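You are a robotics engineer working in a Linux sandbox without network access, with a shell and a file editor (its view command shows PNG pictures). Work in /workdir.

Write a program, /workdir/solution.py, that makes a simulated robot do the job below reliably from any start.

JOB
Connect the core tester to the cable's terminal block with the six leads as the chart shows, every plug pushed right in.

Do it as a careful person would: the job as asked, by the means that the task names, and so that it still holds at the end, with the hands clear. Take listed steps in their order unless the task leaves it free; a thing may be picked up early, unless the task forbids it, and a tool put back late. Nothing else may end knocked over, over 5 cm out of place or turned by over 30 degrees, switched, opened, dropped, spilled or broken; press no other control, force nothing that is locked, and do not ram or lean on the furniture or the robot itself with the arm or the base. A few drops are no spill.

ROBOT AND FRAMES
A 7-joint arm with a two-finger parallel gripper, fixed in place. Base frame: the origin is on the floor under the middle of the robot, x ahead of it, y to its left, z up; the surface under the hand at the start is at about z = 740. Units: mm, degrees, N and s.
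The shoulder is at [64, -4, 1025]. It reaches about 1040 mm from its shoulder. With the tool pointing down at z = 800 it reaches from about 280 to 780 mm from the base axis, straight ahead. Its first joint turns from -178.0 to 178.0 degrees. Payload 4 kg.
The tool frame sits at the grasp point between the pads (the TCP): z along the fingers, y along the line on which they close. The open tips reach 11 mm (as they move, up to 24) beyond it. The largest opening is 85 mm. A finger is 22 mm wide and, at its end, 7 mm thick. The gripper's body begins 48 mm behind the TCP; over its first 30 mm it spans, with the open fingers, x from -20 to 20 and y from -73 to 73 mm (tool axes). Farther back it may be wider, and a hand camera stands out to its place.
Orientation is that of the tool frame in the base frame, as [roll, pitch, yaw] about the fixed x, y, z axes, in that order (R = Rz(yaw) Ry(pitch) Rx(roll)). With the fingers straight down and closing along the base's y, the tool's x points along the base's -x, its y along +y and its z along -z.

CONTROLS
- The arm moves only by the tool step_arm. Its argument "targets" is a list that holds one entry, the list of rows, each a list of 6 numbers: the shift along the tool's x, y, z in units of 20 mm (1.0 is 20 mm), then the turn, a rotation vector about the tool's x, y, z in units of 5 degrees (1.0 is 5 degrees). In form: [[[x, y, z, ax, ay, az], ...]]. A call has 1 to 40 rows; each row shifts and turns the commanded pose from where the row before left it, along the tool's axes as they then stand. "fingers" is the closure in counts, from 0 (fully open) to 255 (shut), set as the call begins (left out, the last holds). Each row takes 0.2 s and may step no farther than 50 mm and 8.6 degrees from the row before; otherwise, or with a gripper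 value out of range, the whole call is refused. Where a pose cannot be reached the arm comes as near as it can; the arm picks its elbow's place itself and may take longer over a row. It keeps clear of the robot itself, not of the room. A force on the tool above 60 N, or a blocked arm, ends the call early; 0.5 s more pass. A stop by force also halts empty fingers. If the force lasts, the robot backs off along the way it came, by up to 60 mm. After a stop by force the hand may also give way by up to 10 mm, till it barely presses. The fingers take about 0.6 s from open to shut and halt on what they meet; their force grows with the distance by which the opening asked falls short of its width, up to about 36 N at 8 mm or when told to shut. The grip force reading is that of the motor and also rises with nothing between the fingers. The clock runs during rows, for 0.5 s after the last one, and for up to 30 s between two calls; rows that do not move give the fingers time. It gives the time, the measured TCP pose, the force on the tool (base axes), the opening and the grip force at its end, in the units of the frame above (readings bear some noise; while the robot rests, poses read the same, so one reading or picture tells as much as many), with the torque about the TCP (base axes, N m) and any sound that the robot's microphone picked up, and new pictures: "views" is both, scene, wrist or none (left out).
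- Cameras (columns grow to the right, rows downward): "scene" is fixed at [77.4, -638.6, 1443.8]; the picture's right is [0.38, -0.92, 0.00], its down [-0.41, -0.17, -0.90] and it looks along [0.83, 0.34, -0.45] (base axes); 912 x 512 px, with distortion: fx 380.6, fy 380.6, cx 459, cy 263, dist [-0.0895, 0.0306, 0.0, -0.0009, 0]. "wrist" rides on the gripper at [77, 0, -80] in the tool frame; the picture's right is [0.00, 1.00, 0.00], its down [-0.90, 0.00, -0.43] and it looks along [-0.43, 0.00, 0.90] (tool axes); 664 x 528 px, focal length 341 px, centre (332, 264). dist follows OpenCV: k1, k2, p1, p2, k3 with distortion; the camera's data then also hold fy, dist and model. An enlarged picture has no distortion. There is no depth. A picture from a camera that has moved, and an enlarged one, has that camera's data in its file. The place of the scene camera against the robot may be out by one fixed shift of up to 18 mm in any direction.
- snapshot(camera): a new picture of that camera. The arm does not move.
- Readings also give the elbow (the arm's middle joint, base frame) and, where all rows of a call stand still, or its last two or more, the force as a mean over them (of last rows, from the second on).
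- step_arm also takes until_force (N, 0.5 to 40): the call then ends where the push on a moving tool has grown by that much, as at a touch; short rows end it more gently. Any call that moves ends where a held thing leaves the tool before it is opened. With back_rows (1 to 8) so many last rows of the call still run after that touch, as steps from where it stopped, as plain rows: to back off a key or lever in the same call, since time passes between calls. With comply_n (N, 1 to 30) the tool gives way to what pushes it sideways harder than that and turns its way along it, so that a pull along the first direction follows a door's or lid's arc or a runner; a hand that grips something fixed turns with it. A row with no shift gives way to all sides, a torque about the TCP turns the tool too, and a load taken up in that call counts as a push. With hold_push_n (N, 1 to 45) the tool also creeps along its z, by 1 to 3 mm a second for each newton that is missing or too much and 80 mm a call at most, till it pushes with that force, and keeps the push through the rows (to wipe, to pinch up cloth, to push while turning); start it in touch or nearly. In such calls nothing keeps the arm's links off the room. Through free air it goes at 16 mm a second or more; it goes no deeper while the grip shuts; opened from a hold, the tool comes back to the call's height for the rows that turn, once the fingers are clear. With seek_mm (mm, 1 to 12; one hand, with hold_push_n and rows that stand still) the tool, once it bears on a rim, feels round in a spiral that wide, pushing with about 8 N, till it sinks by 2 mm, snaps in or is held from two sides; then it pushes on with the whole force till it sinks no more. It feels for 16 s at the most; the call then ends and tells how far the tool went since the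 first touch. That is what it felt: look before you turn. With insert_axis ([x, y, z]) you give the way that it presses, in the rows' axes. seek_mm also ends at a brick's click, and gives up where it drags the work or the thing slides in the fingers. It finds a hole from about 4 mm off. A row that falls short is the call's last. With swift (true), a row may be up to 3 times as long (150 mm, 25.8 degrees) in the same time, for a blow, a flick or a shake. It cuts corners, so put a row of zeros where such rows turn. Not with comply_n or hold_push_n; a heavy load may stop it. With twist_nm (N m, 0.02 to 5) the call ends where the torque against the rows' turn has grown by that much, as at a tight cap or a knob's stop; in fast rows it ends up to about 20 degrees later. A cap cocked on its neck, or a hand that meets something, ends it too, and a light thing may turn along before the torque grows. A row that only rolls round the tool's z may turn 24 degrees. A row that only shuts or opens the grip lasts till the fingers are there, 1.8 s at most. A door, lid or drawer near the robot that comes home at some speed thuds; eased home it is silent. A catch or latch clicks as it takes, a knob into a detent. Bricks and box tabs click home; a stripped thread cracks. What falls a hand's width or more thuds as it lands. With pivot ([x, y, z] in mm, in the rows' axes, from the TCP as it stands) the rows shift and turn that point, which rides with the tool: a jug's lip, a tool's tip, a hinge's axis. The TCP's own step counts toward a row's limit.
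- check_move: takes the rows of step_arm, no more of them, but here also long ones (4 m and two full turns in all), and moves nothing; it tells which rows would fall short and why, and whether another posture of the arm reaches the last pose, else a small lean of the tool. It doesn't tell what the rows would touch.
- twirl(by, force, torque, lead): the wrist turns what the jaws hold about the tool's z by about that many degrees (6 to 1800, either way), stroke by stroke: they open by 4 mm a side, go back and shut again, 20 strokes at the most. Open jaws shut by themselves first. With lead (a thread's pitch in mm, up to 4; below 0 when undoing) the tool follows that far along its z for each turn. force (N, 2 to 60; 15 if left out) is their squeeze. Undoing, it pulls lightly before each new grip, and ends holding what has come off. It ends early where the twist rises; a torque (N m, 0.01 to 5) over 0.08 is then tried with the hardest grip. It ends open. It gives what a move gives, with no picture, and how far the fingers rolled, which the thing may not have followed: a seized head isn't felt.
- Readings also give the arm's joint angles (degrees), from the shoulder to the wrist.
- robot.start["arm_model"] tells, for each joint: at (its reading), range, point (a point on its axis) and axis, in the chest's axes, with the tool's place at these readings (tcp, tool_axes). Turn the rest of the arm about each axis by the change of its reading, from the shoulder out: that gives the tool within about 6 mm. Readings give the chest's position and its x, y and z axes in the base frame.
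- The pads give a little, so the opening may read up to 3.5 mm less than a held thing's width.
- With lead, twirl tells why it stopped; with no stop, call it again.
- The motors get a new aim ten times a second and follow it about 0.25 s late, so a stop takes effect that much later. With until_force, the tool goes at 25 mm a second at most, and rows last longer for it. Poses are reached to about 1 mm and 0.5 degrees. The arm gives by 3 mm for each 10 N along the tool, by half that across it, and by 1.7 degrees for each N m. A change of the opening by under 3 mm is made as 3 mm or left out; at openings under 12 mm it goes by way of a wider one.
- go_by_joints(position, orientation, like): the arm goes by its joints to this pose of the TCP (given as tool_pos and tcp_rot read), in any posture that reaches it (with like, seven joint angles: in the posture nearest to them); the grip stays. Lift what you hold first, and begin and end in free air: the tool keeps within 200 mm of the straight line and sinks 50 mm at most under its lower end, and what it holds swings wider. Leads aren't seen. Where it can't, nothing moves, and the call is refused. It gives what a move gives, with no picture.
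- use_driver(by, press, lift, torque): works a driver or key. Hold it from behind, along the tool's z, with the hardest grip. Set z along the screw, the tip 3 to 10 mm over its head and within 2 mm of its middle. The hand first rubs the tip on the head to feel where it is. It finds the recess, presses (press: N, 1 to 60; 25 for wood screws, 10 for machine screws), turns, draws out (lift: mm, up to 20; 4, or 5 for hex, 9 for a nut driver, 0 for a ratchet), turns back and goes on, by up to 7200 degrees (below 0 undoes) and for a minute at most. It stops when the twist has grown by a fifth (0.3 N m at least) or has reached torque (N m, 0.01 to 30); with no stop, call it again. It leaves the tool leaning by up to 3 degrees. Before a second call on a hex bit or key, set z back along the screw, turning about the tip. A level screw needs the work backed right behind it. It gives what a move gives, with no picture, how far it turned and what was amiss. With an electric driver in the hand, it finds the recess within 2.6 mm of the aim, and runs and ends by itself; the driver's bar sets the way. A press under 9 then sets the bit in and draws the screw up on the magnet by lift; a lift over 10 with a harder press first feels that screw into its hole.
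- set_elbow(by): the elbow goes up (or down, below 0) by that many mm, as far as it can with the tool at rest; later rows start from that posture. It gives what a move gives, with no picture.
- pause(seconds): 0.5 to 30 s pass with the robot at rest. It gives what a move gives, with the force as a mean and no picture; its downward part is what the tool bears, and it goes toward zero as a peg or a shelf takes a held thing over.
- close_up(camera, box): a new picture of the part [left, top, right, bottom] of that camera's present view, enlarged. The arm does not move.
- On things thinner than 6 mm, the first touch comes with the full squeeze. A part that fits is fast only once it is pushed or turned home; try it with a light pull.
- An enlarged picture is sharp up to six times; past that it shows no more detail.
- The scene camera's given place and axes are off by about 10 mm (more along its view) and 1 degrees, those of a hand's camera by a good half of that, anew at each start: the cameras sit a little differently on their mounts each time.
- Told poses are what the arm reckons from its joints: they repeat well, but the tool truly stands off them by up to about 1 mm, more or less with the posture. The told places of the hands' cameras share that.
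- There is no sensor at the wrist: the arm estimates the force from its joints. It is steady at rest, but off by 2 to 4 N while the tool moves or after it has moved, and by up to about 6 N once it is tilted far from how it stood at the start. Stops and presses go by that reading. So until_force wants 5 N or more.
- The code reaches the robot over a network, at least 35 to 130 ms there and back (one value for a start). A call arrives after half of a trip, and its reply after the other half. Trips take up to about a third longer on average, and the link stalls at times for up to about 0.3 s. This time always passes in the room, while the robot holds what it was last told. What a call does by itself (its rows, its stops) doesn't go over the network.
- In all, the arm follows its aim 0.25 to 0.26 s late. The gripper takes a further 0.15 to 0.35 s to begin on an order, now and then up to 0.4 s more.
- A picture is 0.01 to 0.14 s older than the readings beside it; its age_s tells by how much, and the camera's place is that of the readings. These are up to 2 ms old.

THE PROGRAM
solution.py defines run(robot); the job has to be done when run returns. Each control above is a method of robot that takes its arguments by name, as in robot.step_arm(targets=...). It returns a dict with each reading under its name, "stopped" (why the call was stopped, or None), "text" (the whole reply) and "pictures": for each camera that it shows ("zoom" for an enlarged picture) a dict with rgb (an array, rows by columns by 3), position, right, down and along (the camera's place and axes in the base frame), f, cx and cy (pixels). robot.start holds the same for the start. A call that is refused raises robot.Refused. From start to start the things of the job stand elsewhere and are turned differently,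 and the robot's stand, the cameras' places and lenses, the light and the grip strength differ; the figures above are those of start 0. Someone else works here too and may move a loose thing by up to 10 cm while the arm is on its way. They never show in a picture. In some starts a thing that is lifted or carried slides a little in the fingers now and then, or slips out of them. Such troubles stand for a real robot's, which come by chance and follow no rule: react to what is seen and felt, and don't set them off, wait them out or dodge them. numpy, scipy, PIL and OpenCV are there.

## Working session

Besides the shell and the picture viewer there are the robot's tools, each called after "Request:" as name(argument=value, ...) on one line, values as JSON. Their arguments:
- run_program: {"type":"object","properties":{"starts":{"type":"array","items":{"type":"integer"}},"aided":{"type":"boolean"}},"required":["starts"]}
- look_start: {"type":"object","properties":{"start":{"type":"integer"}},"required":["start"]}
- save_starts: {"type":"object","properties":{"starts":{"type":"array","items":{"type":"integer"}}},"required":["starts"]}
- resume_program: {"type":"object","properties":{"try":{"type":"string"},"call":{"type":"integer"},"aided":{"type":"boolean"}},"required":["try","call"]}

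Start 0 reads:
time_s: 0.0
tool_pos: [342.7, 307.6, 1058.4]
tcp_rot: [-180.0, 0.0, 180.0]
ft_force: [0.0, 0.0, 0.0]
torque: [0.0, 0.0, 0.0]
grip_width: 85.1
grasp_force: 0.0
joint angles: [48.4, 15.1, 1.5, 86.5, -0.4, 78.4, 133.1]
elbow: [137.0, 78.0, 1431.0]
chest position: [0.0, -0.1, 1024.8]
chest axes: [[1.0, 0.0, 0.0], [0.0, 1.0, 0.0], [0.0, 0.0, 1.0]]
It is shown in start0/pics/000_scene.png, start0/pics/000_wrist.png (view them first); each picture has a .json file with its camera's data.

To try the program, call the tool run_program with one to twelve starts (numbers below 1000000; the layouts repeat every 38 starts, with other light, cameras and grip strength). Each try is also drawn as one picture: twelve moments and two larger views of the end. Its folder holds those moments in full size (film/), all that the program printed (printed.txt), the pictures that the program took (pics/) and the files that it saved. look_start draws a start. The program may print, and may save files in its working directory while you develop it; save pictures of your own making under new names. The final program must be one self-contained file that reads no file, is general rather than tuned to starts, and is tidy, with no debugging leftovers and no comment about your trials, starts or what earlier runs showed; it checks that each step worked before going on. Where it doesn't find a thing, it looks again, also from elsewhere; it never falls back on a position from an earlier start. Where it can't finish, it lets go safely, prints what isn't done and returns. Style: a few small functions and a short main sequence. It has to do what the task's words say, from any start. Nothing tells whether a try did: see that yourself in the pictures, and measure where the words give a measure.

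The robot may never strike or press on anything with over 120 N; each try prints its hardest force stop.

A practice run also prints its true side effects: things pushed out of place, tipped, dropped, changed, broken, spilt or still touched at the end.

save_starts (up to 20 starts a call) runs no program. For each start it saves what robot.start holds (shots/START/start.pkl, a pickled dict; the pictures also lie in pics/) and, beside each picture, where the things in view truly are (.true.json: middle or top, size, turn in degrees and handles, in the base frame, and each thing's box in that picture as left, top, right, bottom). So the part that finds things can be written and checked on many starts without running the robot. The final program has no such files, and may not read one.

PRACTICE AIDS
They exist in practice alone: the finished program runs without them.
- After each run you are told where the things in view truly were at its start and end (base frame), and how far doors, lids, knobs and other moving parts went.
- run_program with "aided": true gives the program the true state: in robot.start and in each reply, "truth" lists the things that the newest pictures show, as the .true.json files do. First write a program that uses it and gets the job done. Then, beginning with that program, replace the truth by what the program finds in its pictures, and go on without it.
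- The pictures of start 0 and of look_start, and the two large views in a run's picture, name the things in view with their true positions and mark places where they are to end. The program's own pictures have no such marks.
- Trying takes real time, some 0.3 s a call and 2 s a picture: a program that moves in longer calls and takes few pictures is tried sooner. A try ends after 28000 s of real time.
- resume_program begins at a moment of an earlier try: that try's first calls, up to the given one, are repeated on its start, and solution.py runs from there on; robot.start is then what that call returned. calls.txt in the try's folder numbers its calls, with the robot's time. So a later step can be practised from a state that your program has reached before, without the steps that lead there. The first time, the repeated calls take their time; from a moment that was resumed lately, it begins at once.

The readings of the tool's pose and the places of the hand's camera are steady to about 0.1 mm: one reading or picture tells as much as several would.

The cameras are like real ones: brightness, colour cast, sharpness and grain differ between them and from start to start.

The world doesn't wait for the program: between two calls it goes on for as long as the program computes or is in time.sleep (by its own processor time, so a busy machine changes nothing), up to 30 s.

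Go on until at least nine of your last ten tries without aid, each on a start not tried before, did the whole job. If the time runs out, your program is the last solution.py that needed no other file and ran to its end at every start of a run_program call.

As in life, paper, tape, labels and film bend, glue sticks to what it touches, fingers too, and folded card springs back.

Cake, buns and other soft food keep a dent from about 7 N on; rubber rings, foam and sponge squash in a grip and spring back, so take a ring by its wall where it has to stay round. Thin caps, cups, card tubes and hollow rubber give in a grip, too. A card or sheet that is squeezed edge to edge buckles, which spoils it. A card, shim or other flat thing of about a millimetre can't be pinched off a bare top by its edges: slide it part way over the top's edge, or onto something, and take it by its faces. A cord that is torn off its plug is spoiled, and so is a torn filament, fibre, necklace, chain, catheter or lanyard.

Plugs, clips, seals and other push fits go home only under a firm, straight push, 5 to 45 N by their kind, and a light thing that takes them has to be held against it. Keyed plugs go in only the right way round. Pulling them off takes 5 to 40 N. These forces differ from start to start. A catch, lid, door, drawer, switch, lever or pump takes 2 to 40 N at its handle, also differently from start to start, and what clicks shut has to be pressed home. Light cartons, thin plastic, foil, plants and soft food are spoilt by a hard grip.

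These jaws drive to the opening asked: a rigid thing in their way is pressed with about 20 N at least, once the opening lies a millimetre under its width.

```bash
cd /workdir; ls -laR . | head -50; cat start0/pics/*.json; nproc; python3 -V
```

```text
.:
total 16
drwxr-xr-x  4 agent agent 4096 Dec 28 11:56 .
drwxr-xr-x 22 root  root  4096 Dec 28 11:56 ..
drwxr-xr-x  2 agent agent 4096 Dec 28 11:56 pics
drwxr-xr-x  3 agent agent 4096 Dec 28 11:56 start0

./pics:
total 8
drwxr-xr-x 2 agent agent 4096 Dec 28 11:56 .
drwxr-xr-x 4 agent agent 4096 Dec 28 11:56 ..

./start0:
total 12
drwxr-xr-x 3 agent agent 4096 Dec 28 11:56 .
drwxr-xr-x 4 agent agent 4096 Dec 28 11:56 ..
drwxr-xr-x 2 agent agent 4096 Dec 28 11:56 pics

./start0/pics:
total 1180
drwxr-xr-x 2 agent agent   4096 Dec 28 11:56 .
drwxr-xr-x 3 agent agent   4096 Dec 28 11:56 ..
-rw-r--r-- 1 agent agent    269 Jan  1  1970 000_scene.json
-rw-r--r-- 1 agent agent 705112 Jan  1  1970 000_scene.png
-rw-r--r-- 1 agent agent    191 Jan  1  1970 000_wrist.json
-rw-r--r-- 1 agent agent 481090 Jan  1  1970 000_wrist.png
{"position": [77.4, -638.6, 1443.8], "right": [0.3825, -0.924, 0.0], "down": [-0.412, -0.1706, -0.8951], "along": [0.827, 0.3423, -0.4459], "f": 380.6, "cx": 459.0, "cy": 263.0, "fy": 380.6, "dist": [-0.0895, 0.0306, 0.0, -0.0009, 0], "model": "radial", "age_s": 0.022}{"position": [266.2, 307.7, 1138.7], "right": [0.0007, 1.0, 0.0], "down": [0.9026, -0.0006, 0.4305], "along": [0.4305, -0.0002, -0.9026], "f": 341.4, "cx": 332.0, "cy": 264.0, "age_s": 0.052}2
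Python 3.13.15
```

View /workdir/start0/pics/000_scene.png

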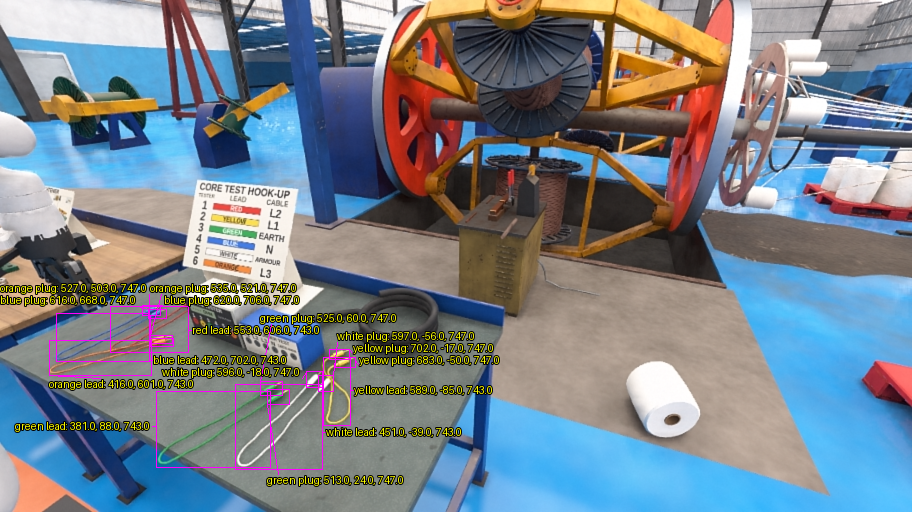

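View /workdir/start0/pics/000_wrist.png

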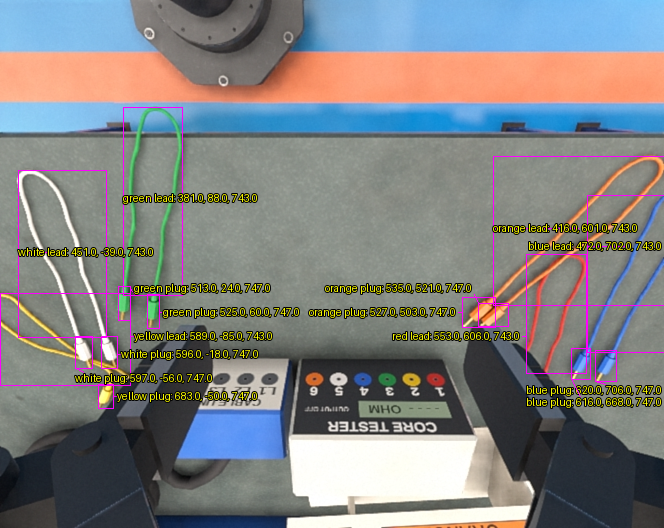

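Request:
save_starts(starts=[0,1,2,3,4,5,6,7,8,9,10,11,12,13,14,15,16,17,18,19])

```text
shots/0: start.pkl, pics/000_scene.true.json, pics/000_wrist.true.json
shots/1: start.pkl, pics/000_scene.true.json, pics/000_wrist.true.json
shots/2: start.pkl, pics/000_scene.true.json, pics/000_wrist.true.json
shots/3: start.pkl, pics/000_scene.true.json, pics/000_wrist.true.json
shots/4: start.pkl, pics/000_scene.true.json, pics/000_wrist.true.json
shots/5: start.pkl, pics/000_scene.true.json, pics/000_wrist.true.json
shots/6: start.pkl, pics/000_scene.true.json, pics/000_wrist.true.json
shots/7: start.pkl, pics/000_scene.true.json, pics/000_wrist.true.json
shots/8: start.pkl, pics/000_scene.true.json, pics/000_wrist.true.json
shots/9: start.pkl, pics/000_scene.true.json, pics/000_wrist.true.json
shots/10: start.pkl, pics/000_scene.true.json, pics/000_wrist.true.json
shots/11: start.pkl, pics/000_scene.true.json, pics/000_wrist.true.json
shots/12: start.pkl, pics/000_scene.true.json, pics/000_wrist.true.json
shots/13: start.pkl, pics/000_scene.true.json, pics/000_wrist.true.json
shots/14: start.pkl, pics/000_scene.true.json, pics/000_wrist.true.json
shots/15: start.pkl, pics/000_scene.true.json, pics/000_wrist.true.json
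shots/16: start.pkl, pics/000_scene.true.json, pics/000_wrist.true.json
shots/17: start.pkl, pics/000_scene.true.json, pics/000_wrist.true.json
shots/18: start.pkl, pics/000_scene.true.json, pics/000_wrist.true.json
shots/19: start.pkl, pics/000_scene.true.json, pics/000_wrist.true.json
```

Request:
look_start(start=1)

```text
time_s: 0.0
tool_pos: [435.6, 324.7, 1061.0]
tcp_rot: [-180.0, 0.0, -180.0]
ft_force: [0.0, 0.0, 0.0]
torque: [0.0, 0.0, 0.0]
grip_width: 85.3
grasp_force: 0.0
joint angles: [39.5, 26.0, -1.9, 70.0, 0.9, 84.0, 138.6]
elbow: [205.9, 113.0, 1402.9]
chest position: [0.1, -0.1, 1024.8]
chest axes: [[1.0, 0.0004, 0.0], [-0.0004, 1.0, 0.0], [0.0, 0.0, 1.0]]
pictures: runs/002_start1/pics/000_scene.png, runs/002_start1/pics/000_wrist.png
```

```bash
cd /workdir; ls -R shots/0; cat shots/0/pics/*.true.json; python3 -c "
import pickle
s=pickle.load(open('shots/0/start.pkl','rb'))
for k,v in s.items():
    if k=='pictures':
        for c,p in v.items(): print(c,{a:(b if a!='rgb' else b.shape) for a,b in p.items()})
    else: print(k,v)
"; pip list 2>/dev/null; fc-list | head -30
```

```text
shots/0:
pics
start.pkl

shots/0/pics:
000_scene.json
000_scene.png
000_scene.true.json
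000_wrist.json
000_wrist.png
000_wrist.true.json
{"time_s": 0.0, "things": [{"name": "red lead", "centre": [553.0, 606.0, 743.0], "corners": [[671.0, 588.0, 747.0], [675.0, 625.0, 747.0], [449.0, 621.0, 742.0], [452.0, 590.0, 742.0]], "top_z": 747.0, "box": [110, 306, 188, 352]}, {"name": "yellow lead", "centre": [589.0, -85.0, 743.0], "corners": [[680.0, -4.0, 747.0], [662.0, 2.0, 745.0], [504.0, -141.0, 742.0], [535.0, -165.0, 742.0]], "top_z": 747.0, "box": [323, 357, 350, 425]}, {"name": "yellow plug", "centre": [702.0, -17.0, 747.0], "size": [14.0, 14.0, 56.0], "yaw": -121.0, "tilt": 90, "foot_top_z": [740.0, 754.0], "box": [329, 349, 349, 359]}, {"name": "yellow plug", "centre": [683.0, -50.0, 747.0], "size": [14.0, 14.0, 56.0], "yaw": -121.0, "tilt": 90, "foot_top_z": [740.0, 754.0], "box": [335, 357, 355, 367]}, {"name": "green lead", "centre": [381.0, 88.0, 743.0], "corners": [[500.0, 68.0, 747.0], [287.0, 134.0, 742.0], [277.0, 108.0, 742.0], [488.0, 32.0, 747.0]], "top_z": 747.0, "box": [156, 391, 270, 467]}, {"name": "green plug", "centre": [525.0, 60.0, 747.0], "size": [14.0, 14.0, 56.0], "yaw": -108.0, "tilt": 90, "foot_top_z": [740.0, 754.0], "box": [260, 381, 282, 395]}, {"name": "green plug", "centre": [513.0, 24.0, 747.0], "size": [14.0, 14.0, 56.0], "yaw": -108.0, "tilt": 90, "foot_top_z": [740.0, 754.0], "box": [267, 389, 289, 404]}, {"name": "blue lead", "centre": [472.0, 702.0, 743.0], "corners": [[594.0, 709.0, 747.0], [366.0, 724.0, 742.0], [365.0, 696.0, 742.0], [590.0, 671.0, 747.0]], "top_z": 747.0, "box": [56, 313, 149, 361]}, {"name": "blue plug", "centre": [620.0, 706.0, 747.0], "size": [14.0, 14.0, 56.0], "yaw": -96.0, "tilt": 90, "foot_top_z": [740.0, 754.0], "box": [142, 305, 160, 315]}, {"name": "blue plug", "centre": [616.0, 668.0, 747.0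], "size": [14.0, 14.0, 56.0], "yaw": -96.0, "tilt": 90, "foot_top_z": [740.0, 754.0], "box": [148, 309, 166, 318]}, {"name": "white lead", "centre": [451.0, -39.0, 743.0], "corners": [[571.0, -56.0, 747.0], [570.0, -18.0, 747.0], [347.0, -26.0, 742.0], [347.0, -54.0, 742.0]], "top_z": 747.0, "box": [235, 384, 322, 469]}, {"name": "white plug", "centre": [596.0, -18.0, 747.0], "size": [14.0, 14.0, 56.0], "yaw": -89.0, "tilt": 90, "foot_top_z": [740.0, 754.0], "box": [306, 371, 322, 387]}, {"name": "white plug", "centre": [597.0, -56.0, 747.0], "size": [14.0, 14.0, 56.0], "yaw": -89.0, "tilt": 90, "foot_top_z": [740.0, 754.0], "box": [318, 375, 333, 391]}, {"name": "orange lead", "centre": [416.0, 601.0, 743.0], "corners": [[515.0, 537.0, 747.0], [340.0, 677.0, 742.0], [325.0, 652.0, 742.0], [506.0, 518.0, 747.0]], "top_z": 747.0, "box": [49, 340, 151, 375]}, {"name": "orange plug", "centre": [535.0, 521.0, 747.0], "size": [14.0, 14.0, 56.0], "yaw": -129.0, "tilt": 90, "foot_top_z": [740.0, 754.0], "box": [150, 335, 172, 343]}, {"name": "orange plug", "centre": [527.0, 503.0, 747.0], "size": [14.0, 14.0, 56.0], "yaw": -126.0, "tilt": 90, "foot_top_z": [740.0, 754.0], "box": [150, 338, 173, 346]}]}{"time_s": 0.0, "things": [{"name": "red lead", "centre": [553.0, 606.0, 743.0], "corners": [[671.0, 588.0, 747.0], [675.0, 625.0, 747.0], [449.0, 621.0, 742.0], [452.0, 590.0, 742.0]], "top_z": 747.0, "box": [526, 254, 586, 373]}, {"name": "yellow lead", "centre": [589.0, -85.0, 743.0], "corners": [[680.0, -4.0, 747.0], [662.0, 2.0, 745.0], [504.0, -141.0, 742.0], [535.0, -165.0, 742.0]], "top_z": 747.0, "box": [0, 293, 130, 385]}, {"name": "yellow plug", "centre": [702.0, -17.0, 747.0], "size": [14.0, 14.0, 56.0], "yaw": -121.0, "tilt": 90, "foot_top_z": [740.0, 754.0]}, {"name":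 "yellow plug", "centre": [683.0, -50.0, 747.0], "size": [14.0, 14.0, 56.0], "yaw": -121.0, "tilt": 90, "foot_top_z": [740.0, 754.0], "box": [98, 384, 113, 408]}, {"name": "green lead", "centre": [381.0, 88.0, 743.0], "corners": [[500.0, 68.0, 747.0], [287.0, 134.0, 742.0], [277.0, 108.0, 742.0], [488.0, 32.0, 747.0]], "top_z": 747.0, "box": [123, 107, 182, 295]}, {"name": "green plug", "centre": [525.0, 60.0, 747.0], "size": [14.0, 14.0, 56.0], "yaw": -108.0, "tilt": 90, "foot_top_z": [740.0, 754.0], "box": [147, 294, 159, 328]}, {"name": "green plug", "centre": [513.0, 24.0, 747.0], "size": [14.0, 14.0, 56.0], "yaw": -108.0, "tilt": 90, "foot_top_z": [740.0, 754.0], "box": [118, 286, 130, 320]}, {"name": "blue lead", "centre": [472.0, 702.0, 743.0], "corners": [[594.0, 709.0, 747.0], [366.0, 724.0, 742.0], [365.0, 696.0, 742.0], [590.0, 671.0, 747.0]], "top_z": 747.0, "box": [587, 195, 664, 352]}, {"name": "blue plug", "centre": [620.0, 706.0, 747.0], "size": [14.0, 14.0, 56.0], "yaw": -96.0, "tilt": 90, "foot_top_z": [740.0, 754.0], "box": [595, 350, 616, 381]}, {"name": "blue plug", "centre": [616.0, 668.0, 747.0], "size": [14.0, 14.0, 56.0], "yaw": -96.0, "tilt": 90, "foot_top_z": [740.0, 754.0], "box": [571, 348, 590, 379]}, {"name": "white lead", "centre": [451.0, -39.0, 743.0], "corners": [[571.0, -56.0, 747.0], [570.0, -18.0, 747.0], [347.0, -26.0, 742.0], [347.0, -54.0, 742.0]], "top_z": 747.0, "box": [18, 170, 106, 337]}, {"name": "white plug", "centre": [596.0, -18.0, 747.0], "size": [14.0, 14.0, 56.0], "yaw": -89.0, "tilt": 90, "foot_top_z": [740.0, 754.0], "box": [101, 336, 117, 368]}, {"name": "white plug", "centre": [597.0, -56.0, 747.0], "size": [14.0, 14.0, 56.0], "yaw": -89.0, "tilt": 90, "foot_top_z": [740.0, 754.0], "box": [75, 336, 92, 368]}, {"name":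 "orange lead", "centre": [416.0, 601.0, 743.0], "corners": [[515.0, 537.0, 747.0], [340.0, 677.0, 742.0], [325.0, 652.0, 742.0], [506.0, 518.0, 747.0]], "top_z": 747.0, "box": [493, 156, 664, 305]}, {"name": "orange plug", "centre": [535.0, 521.0, 747.0], "size": [14.0, 14.0, 56.0], "yaw": -129.0, "tilt": 90, "foot_top_z": [740.0, 754.0], "box": [478, 303, 508, 326]}, {"name": "orange plug", "centre": [527.0, 503.0, 747.0], "size": [14.0, 14.0, 56.0], "yaw": -126.0, "tilt": 90, "foot_top_z": [740.0, 754.0], "box": [462, 297, 495, 327]}]}stopped None
text time_s: 0.0
tool_pos: [342.7, 307.6, 1058.4]
tcp_rot: [-180.0, 0.0, 180.0]
ft_force: [0.0, 0.0, 0.0]
torque: [0.0, 0.0, 0.0]
grip_width: 85.1
grasp_force: 0.0
joint angles: [48.4, 15.1, 1.5, 86.5, -0.4, 78.4, 133.1]
elbow: [137.0, 78.0, 1431.0]
chest position: [0.0, -0.1, 1024.8]
chest axes: [[1.0, 0.0, 0.0], [0.0, 1.0, 0.0], [0.0, 0.0, 1.0]]
time_s 0.0
tool_pos [342.7, 307.6, 1058.4]
tcp_rot [-180.0, 0.0, 180.0]
ft_force [0.0, 0.0, 0.0]
torque [0.0, 0.0, 0.0]
grip_width 85.1
grasp_force 0.0
joint angles [48.4, 15.1, 1.5, 86.5, -0.4, 78.4, 133.1]
elbow [137.0, 78.0, 1431.0]
chest position [0.0, -0.1, 1024.8]
chest axes [[1.0, 0.0, 0.0], [0.0, 1.0, 0.0], [0.0, 0.0, 1.0]]
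scene {'position': array([  77.4, -638.6, 1443.8]), 'right': array([ 0.3825, -0.924 ,  0.    ]), 'down': array([-0.412 , -0.1706, -0.8951]), 'along': array([ 0.827 ,  0.3423, -0.4459]), 'f': 380.6, 'cx': 459.0, 'cy': 263.0, 'fy': 380.6, 'dist': array([-0.0895,  0.0306,  0.    , -0.0009,  0.    ]), 'model': 'radial', 'age_s': 0.022, 'rgb': (512, 912, 3)}
wrist {'position': array([ 266.2,  307.7, 1138.7]), 'right': array([7.e-04, 1.e+00, 0.e+00]), 'down': array([ 9.026e-01, -6.000e-04,  4.305e-01]), 'along': array([ 4.305e-01, -2.000e-04, -9.026e-01]), 'f': 341.4, 'cx': 332.0, 'cy': 264.0, 'age_s': 0.052, 'rgb': (528, 664, 3)}
arm_model {'at': [48.41, 15.07, 1.54, 86.54, -0.37, 78.37, 133.13], 'range': [[-175.0, 175.0], [-126.0, 126.0], [-175.0, 175.0], [2.0, 145.0], [-175.0, 175.0], [-117.0, 117.0], [-175.0, 175.0]], 'point': [[60.0, 0.0, -128.4], [64.0, -3.6, 0.0], [105.1, 33.1, 203.1], [136.8, 78.4, 406.2], [271.8, 231.7, 364.3], [342.6, 307.5, 343.0], [342.6, 307.6, 175.5]], 'axis': [[0.0, 0.0, 1.0], [-0.7479, 0.6638, 0.0], [-0.1726, -0.1945, -0.9656], [-0.7304, 0.683, -0.007], [-0.6701, -0.7145, 0.2012], [-0.7295, 0.684, -0.0006], [-0.0007, 0.0001, 1.0]], 'slides': [False, False, False, False, False, False, False], 'tcp': [342.7, 307.6, 33.5], 'tool_axes': [[-1.0, 0.0004, -0.0007], [0.0004, 1.0, -0.0001], [0.0007, -0.0001, -1.0]]}bash: fc-list: command not found
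```

View /workdir/runs/002_start1/pics/000_scene.png

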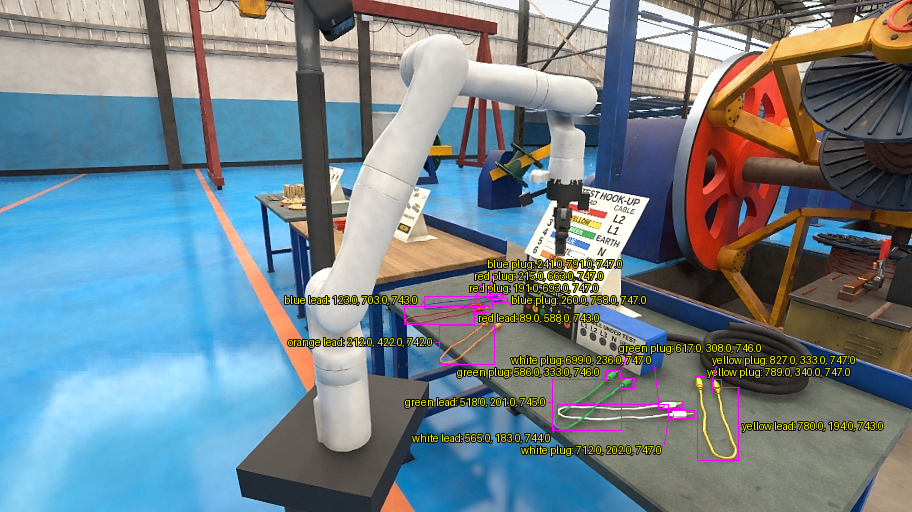

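View /workdir/runs/002_start1/pics/000_wrist.png

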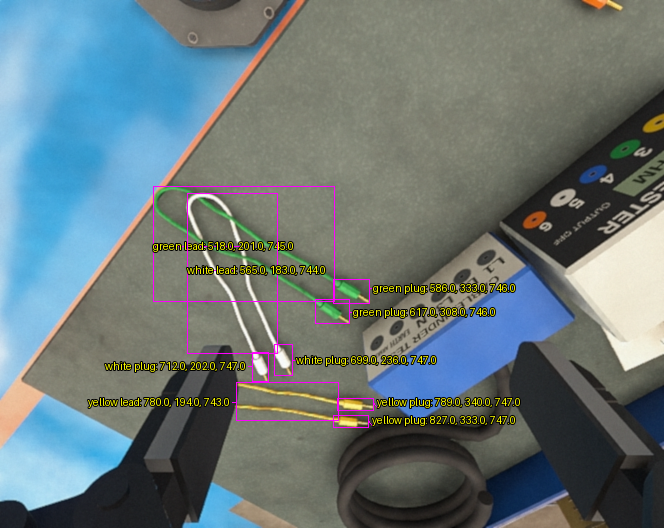

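Request:
save_starts(starts=[20,21,22,23,24,25,26,27,28,29,30,31,32,33,34,35,36,37])

```text
shots/20: start.pkl, pics/000_scene.true.json, pics/000_wrist.true.json
shots/21: start.pkl, pics/000_scene.true.json, pics/000_wrist.true.json
shots/22: start.pkl, pics/000_scene.true.json, pics/000_wrist.true.json
shots/23: start.pkl, pics/000_scene.true.json, pics/000_wrist.true.json
shots/24: start.pkl, pics/000_scene.true.json, pics/000_wrist.true.json
shots/25: start.pkl, pics/000_scene.true.json, pics/000_wrist.true.json
shots/26: start.pkl, pics/000_scene.true.json, pics/000_wrist.true.json
shots/27: start.pkl, pics/000_scene.true.json, pics/000_wrist.true.json
shots/28: start.pkl, pics/000_scene.true.json, pics/000_wrist.true.json
shots/29: start.pkl, pics/000_scene.true.json, pics/000_wrist.true.json
shots/30: start.pkl, pics/000_scene.true.json, pics/000_wrist.true.json
shots/31: start.pkl, pics/000_scene.true.json, pics/000_wrist.true.json
shots/32: start.pkl, pics/000_scene.true.json, pics/000_wrist.true.json
shots/33: start.pkl, pics/000_scene.true.json, pics/000_wrist.true.json
shots/34: start.pkl, pics/000_scene.true.json, pics/000_wrist.true.json
shots/35: start.pkl, pics/000_scene.true.json, pics/000_wrist.true.json
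shots/36: start.pkl, pics/000_scene.true.json, pics/000_wrist.true.json
shots/37: start.pkl, pics/000_scene.true.json, pics/000_wrist.true.json
```

```bash
cd /workdir; mkdir -p tmp; cat > tools_m.py <<'E'
import cv2, numpy as np, pickle
def load(i): return pickle.load(open(f'/workdir/shots/{i}/start.pkl','rb'))
def montage(ims, cols, path, labels=None):
    h=max(i.shape[0] for i in ims); w=max(i.shape[1] for i in ims)
    rows=(len(ims)+cols-1)//cols
    M=np.zeros((rows*h,cols*w,3),np.uint8)
    for k,im in enumerate(ims):
        im=np.ascontiguousarray(im).copy()
        if im.ndim==2: im=cv2.cvtColor(im,cv2.COLOR_GRAY2RGB)
        if labels is not None: cv2.putText(im,str(labels[k]),(3,16),0,0.55,(255,0,255),2)
        M[k//cols*h:k//cols*h+im.shape[0],k%cols*w:k%cols*w+im.shape[1]]=im
    cv2.imwrite(path,M[:,:,::-1])
E
python3 -c "
from tools_m import *
import json
for a in range(0,38,13):
    ids=list(range(a,min(a+13,38)))
    S=[load(i) for i in ids]
    montage([cv2.resize(s['wrist']['rgb'],None,fx=.7,fy=.7,interpolation=cv2.INTER_AREA) for s in S],4,f'tmp/w{a}.png',ids)
    montage([cv2.resize(s['scene']['rgb'],None,fx=.7,fy=.7,interpolation=cv2.INTER_AREA) for s in S],3,f'tmp/s{a}.png',ids)
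for i in range(38):
    s=load(i); print(i,s['tool_pos'],s['tcp_rot'],s['chest position'],s['scene']['position'],s['scene']['along'],s['scene']['f'],s['wrist']['f'],s['wrist']['rgb'].shape,s['arm_model']['point'][0])
"; python3 -c "
import importlib
for m in 'numpy scipy PIL cv2 matplotlib sklearn skimage torch mujoco numba'.split():
    try: print(m, importlib.import_module(m).__version__)
    except Exception as e: print(m,'no')
"; find / -name "*.ttf" -o -name "*.otf" 2>/dev/null | head; free -g
```

```text
numpy 2.3.5
scipy 1.16.1
PIL 12.3.0
cv2 4.12.0
matplotlib no
sklearn no
skimage no
torch no
mujoco 3.10.0
numba no
               total        used        free      shared  buff/cache   available
Mem:               3           0           3           0           0           3
Swap:              0           0           0Traceback (most recent call last):
  File "<string>", line 7, in <module>
    montage([cv2.resize(s['wrist']['rgb'],None,fx=.7,fy=.7,interpolation=cv2.INTER_AREA) for s in S],4,f'tmp/w{a}.png',ids)
                        ~^^^^^^^^^
KeyError: 'wrist'
```

View /workdir/tmp/w0.png

```text
The path /workdir/tmp/w0.png does not exist. Please provide a valid path.
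```

View /workdir/tmp/s0.png

```text
The path /workdir/tmp/s0.png does not exist. Please provide a valid path.
```

```bash
cd /workdir; python3 -c "
from tools_m import *
import json
for a in range(0,38,13):
    ids=list(range(a,min(a+13,38)))
    S=[load(i)['pictures'] for i in ids]
    montage([cv2.resize(s['wrist']['rgb'],None,fx=.7,fy=.7,interpolation=cv2.INTER_AREA) for s in S],4,f'tmp/w{a}.png',ids)
    montage([cv2.resize(s['scene']['rgb'],None,fx=.7,fy=.7,interpolation=cv2.INTER_AREA) for s in S],3,f'tmp/s{a}.png',ids)
for i in range(38):
    s=load(i);p=s['pictures']; print(i,s['tool_pos'],s['tcp_rot'],s['chest position'],p['scene']['position'],p['scene']['along'],p['scene']['f'],p['wrist']['f'],p['wrist']['rgb'].shape,s['arm_model']['point'][0])
"
```

```text
0 [342.7, 307.6, 1058.4] [-180.0, 0.0, 180.0] [0.0, -0.1, 1024.8] [  77.4 -638.6 1443.8] [ 0.827   0.3423 -0.4459] 380.6 341.4 (528, 664, 3) [60.0, 0.0, -128.4]
1 [435.6, 324.7, 1061.0] [-180.0, 0.0, -180.0] [0.1, -0.1, 1024.8] [ 393.4 -619.  1289.1] [-0.1995  0.9365 -0.2885] 430.6 341.4 (528, 664, 3) [60.0, 0.0, -128.4]
2 [286.6, -243.5, 1149.5] [-180.0, 0.0, 180.0] [0.2, -0.0, 1024.7] [ 391.6  630.4 1433.2] [-0.2551 -0.5908 -0.7654] 340.0 341.4 (528, 664, 3) [60.0, 0.0, -128.4]
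3 [457.4, 44.3, 1085.3] [-179.9, 0.0, -179.9] [0.1, 0.2, 1024.7] [ 220.3  487.5 1428. ] [ 0.0112 -0.3769 -0.9262] 304.8 341.4 (528, 664, 3) [60.0, 0.0, -128.4]
4 [210.3, 409.5, 1055.7] [179.9, 0.0, 180.0] [-0.2, 0.2, 1024.9] [ 418.9 -476.9 1444.4] [ 0.572   0.6993 -0.4287] 328.0 341.4 (528, 664, 3) [60.0, 0.0, -128.4]
5 [368.3, -275.3, 1149.8] [-180.0, 0.0, 180.0] [0.2, -0.0, 1024.8] [ 238.2  490.8 1432.5] [ 0.5497 -0.2794 -0.7872] 304.8 341.4 (528, 664, 3) [60.0, 0.0, -128.4]
6 [178.9, 396.5, 1121.9] [179.9, 0.1, -180.0] [0.1, 0.1, 1024.6] [ 412.  -627.6 1437.5] [ 0.3643  0.677  -0.6395] 400.4 341.4 (528, 664, 3) [60.0, 0.0, -128.4]
7 [153.0, 343.9, 1087.8] [179.9, 0.0, 179.9] [-0.0, 0.1, 1024.8] [ 219.1  640.  1427. ] [-0.0253 -0.3014 -0.9532] 353.3 341.4 (528, 664, 3) [60.0, 0.0, -128.4]
8 [432.2, 149.2, 1102.0] [-180.0, 0.1, 180.0] [0.0, 0.1, 1024.7] [  55.2 -475.9 1276.5] [ 0.1576  0.728  -0.6673] 361.9 341.4 (528, 664, 3) [60.0, 0.0, -128.4]
9 [242.9, 390.2, 1091.0] [-180.0, 0.0, -180.0] [-0.1, -0.1, 1024.9] [ 382.9 -479.9 1438.6] [-0.5167  0.6076 -0.6032] 356.7 341.4 (528, 664, 3) [60.0, 0.0, -128.4]
10 [459.5, 16.5, 1062.1] [180.0, 0.0, -180.0] [0.1, -0.0, 1024.9] [  64.9  510.4 1431. ] [ 0.4515  0.3154 -0.8347] 304.8 341.4 (528, 664, 3) [60.0, 0.0, -128.4]
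11 [92.7, 364.7, 1141.5] [-179.9, 0.3, 180.0] [-0.0, -0.0, 1024.9] [ 396.7  639.4 1427.5] [-0.0993 -0.3204 -0.9421] 304.8 341.4 (528, 664, 3) [60.0, 0.0, -128.4]
12 [404.7, 188.2, 1145.5] [-180.0, 0.0, 179.9] [-0.1, -0.0, 1025.0] [  66.6  487.1 1433. ] [ 0.503  -0.3897 -0.7715] 399.5 341.4 (528, 664, 3) [60.0, 0.0, -128.4]
13 [424.1, 14.5, 1087.4] [180.0, 0.0, 180.0] [-0.1, 0.1, 1024.8] [  76.2 -489.9 1281.1] [ 0.791   0.3034 -0.5313] 424.5 341.4 (528, 664, 3) [60.0, 0.0, -128.4]
14 [459.5, -17.9, 1110.0] [-180.0, 0.0, -179.9] [0.1, 0.1, 1024.6] [ 394.7 -622.3 1281.4] [-0.1607  0.8384 -0.5208] 458.9 341.4 (528, 664, 3) [60.0, 0.0, -128.4]
15 [134.9, 351.1, 1089.6] [180.0, 0.0, 180.0] [0.0, 0.0, 1024.8] [  55.   635.4 1269.3] [ 0.1528 -0.4422 -0.8838] 304.8 341.4 (528, 664, 3) [60.0, 0.0, -128.4]
16 [457.0, 53.5, 1104.8] [-179.9, 0.1, 180.0] [-0.1, 0.0, 1024.8] [ 220.1  638.6 1427.5] [ 0.0031 -0.3445 -0.9388] 304.8 341.4 (528, 664, 3) [60.0, 0.0, -128.4]
17 [357.3, 117.5, 1165.2] [180.0, 0.0, -180.0] [0.1, 0.0, 1024.9] [ 398.5 -470.3 1284. ] [-0.0444  0.8958 -0.4423] 443.7 341.4 (528, 664, 3) [60.0, 0.0, -128.4]
18 [318.2, -297.6, 1078.6] [-179.9, 0.1, -180.0] [-0.0, -0.1, 1024.8] [  56.1 -483.9 1430.3] [ 0.186   0.4856 -0.8542] 354.5 341.4 (528, 664, 3) [60.0, 0.0, -128.4]
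19 [425.4, -319.7, 1064.8] [-180.0, 0.0, 180.0] [0.0, -0.1, 1024.8] [  67.1  486.  1434.1] [ 0.5191 -0.4254 -0.7413] 346.7 341.4 (528, 664, 3) [60.0, 0.0, -128.4]
20 [465.0, -278.0, 1091.0] [-179.9, 0.0, 179.9] [0.1, 0.1, 1024.9] [  74.9  501.4 1436.8] [ 0.7512  0.0422 -0.6587] 304.8 341.4 (528, 664, 3) [60.0, 0.0, -128.4]
21 [74.0, 368.8, 1139.7] [-180.0, 0.1, 180.0] [0.0, 0.2, 1024.9] [  64.7  505.6 1429.5] [ 0.4446  0.1687 -0.8797] 371.1 341.4 (528, 664, 3) [60.0, 0.0, -128.4]
22 [418.6, -243.2, 1085.9] [-180.0, -0.1, 179.9] [0.0, -0.3, 1024.7] [  61.3 -482.7 1432.8] [ 0.3426  0.523  -0.7805] 349.4 341.4 (528, 664, 3) [60.0, 0.0, -128.4]
23 [452.0, -291.7, 1103.9] [-180.0, 0.0, 179.9] [-0.1, 0.0, 1024.8] [ 219.3 -627.4 1274.4] [-0.0203  0.6819 -0.7311] 363.1 341.4 (528, 664, 3) [60.0, 0.0, -128.4]
24 [400.8, 224.0, 1165.1] [-180.0, 0.0, -179.9] [0.0, 0.0, 1024.9] [  59.5  503.7 1267.1] [ 0.2847  0.1118 -0.9521] 304.8 341.4 (528, 664, 3) [60.0, 0.0, -128.4]
25 [261.3, 271.6, 1122.8] [180.0, 0.0, -180.0] [0.0, -0.0, 1024.9] [ 416.  -480.2 1437.5] [ 0.4824  0.598  -0.6401] 314.7 341.4 (528, 664, 3) [60.0, 0.0, -128.4]
26 [378.6, 208.4, 1095.0] [180.0, 0.0, -180.0] [0.0, 0.0, 1024.8] [  63.  -480.  1435.7] [ 0.393   0.6051 -0.6924] 346.4 341.4 (528, 664, 3) [60.0, 0.0, -128.4]
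27 [377.0, 8.9, 1157.5] [179.9, 0.2, -179.9] [-0.1, 0.0, 1024.8] [ 384.4  637.  1432.5] [-0.4712 -0.391  -0.7906] 310.2 341.4 (528, 664, 3) [60.0, 0.0, -128.4]
28 [447.8, -102.1, 1082.5] [-180.0, -0.1, 180.0] [0.0, -0.0, 1024.9] [  55.2 -481.9 1431.4] [ 0.157   0.5478 -0.8218] 469.8 341.4 (528, 664, 3) [60.0, 0.0, -128.4]
29 [209.9, 312.1, 1103.6] [179.8, 0.1, -180.0] [0.1, -0.0, 1024.9] [ 389.6  495.4 1427.6] [-0.3121 -0.1391 -0.9398] 355.9 341.4 (528, 664, 3) [60.0, 0.0, -128.4]
30 [110.8, 434.1, 1100.8] [179.9, -0.1, -180.0] [0.1, 0.1, 1024.9] [ 406.8 -619.4 1288. ] [ 0.2064  0.9249 -0.3193] 367.4 341.4 (528, 664, 3) [60.0, 0.0, -128.4]
31 [434.7, 70.7, 1132.7] [-180.0, -0.1, -180.0] [-0.1, 0.1, 1024.8] [  72.1 -483.9 1279.9] [ 0.668   0.4863 -0.5633] 437.1 341.4 (528, 664, 3) [60.0, 0.0, -128.4]
32 [450.8, -115.1, 1075.1] [180.0, -0.1, -180.0] [0.2, 0.1, 1024.8] [  71.5  493.8 1434.2] [ 0.6482 -0.1863 -0.7383] 427.2 341.4 (528, 664, 3) [60.0, 0.0, -128.4]
33 [147.6, 435.4, 1060.9] [-180.0, 0.1, -180.0] [-0.2, 0.1, 1025.0] [ 417.3 -481.  1437.7] [ 0.5214  0.5744 -0.631 ] 304.8 341.4 (528, 664, 3) [60.0, 0.0, -128.4]
34 [354.5, 125.7, 1156.2] [180.0, 0.0, -179.9] [-0.0, -0.1, 1024.9] [ 387.3 -480.2 1435.3] [-0.3833  0.5968 -0.7049] 424.8 341.4 (528, 664, 3) [60.0, 0.0, -128.4]
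35 [340.5, 309.5, 1095.8] [-180.0, -0.1, 179.9] [-0.1, -0.1, 1024.8] [ 405.2 -474.9 1277.7] [ 0.1549  0.7585 -0.633 ] 398.3 341.4 (528, 664, 3) [60.0, 0.0, -128.4]
36 [427.6, -13.3, 1129.4] [180.0, 0.1, 179.9] [-0.1, 0.1, 1024.8] [ 214.7 -629.6 1273.1] [-0.1603  0.6163 -0.771 ] 304.8 341.4 (528, 664, 3) [60.0, 0.0, -128.4]
37 [251.1, 278.8, 1111.9] [179.9, 0.0, 179.7] [-0.0, -0.1, 1024.9] [  54.8  637.1 1268.5] [ 0.1446 -0.3896 -0.9096] 304.8 341.4 (528, 664, 3) [60.0, 0.0, -128.4]
```

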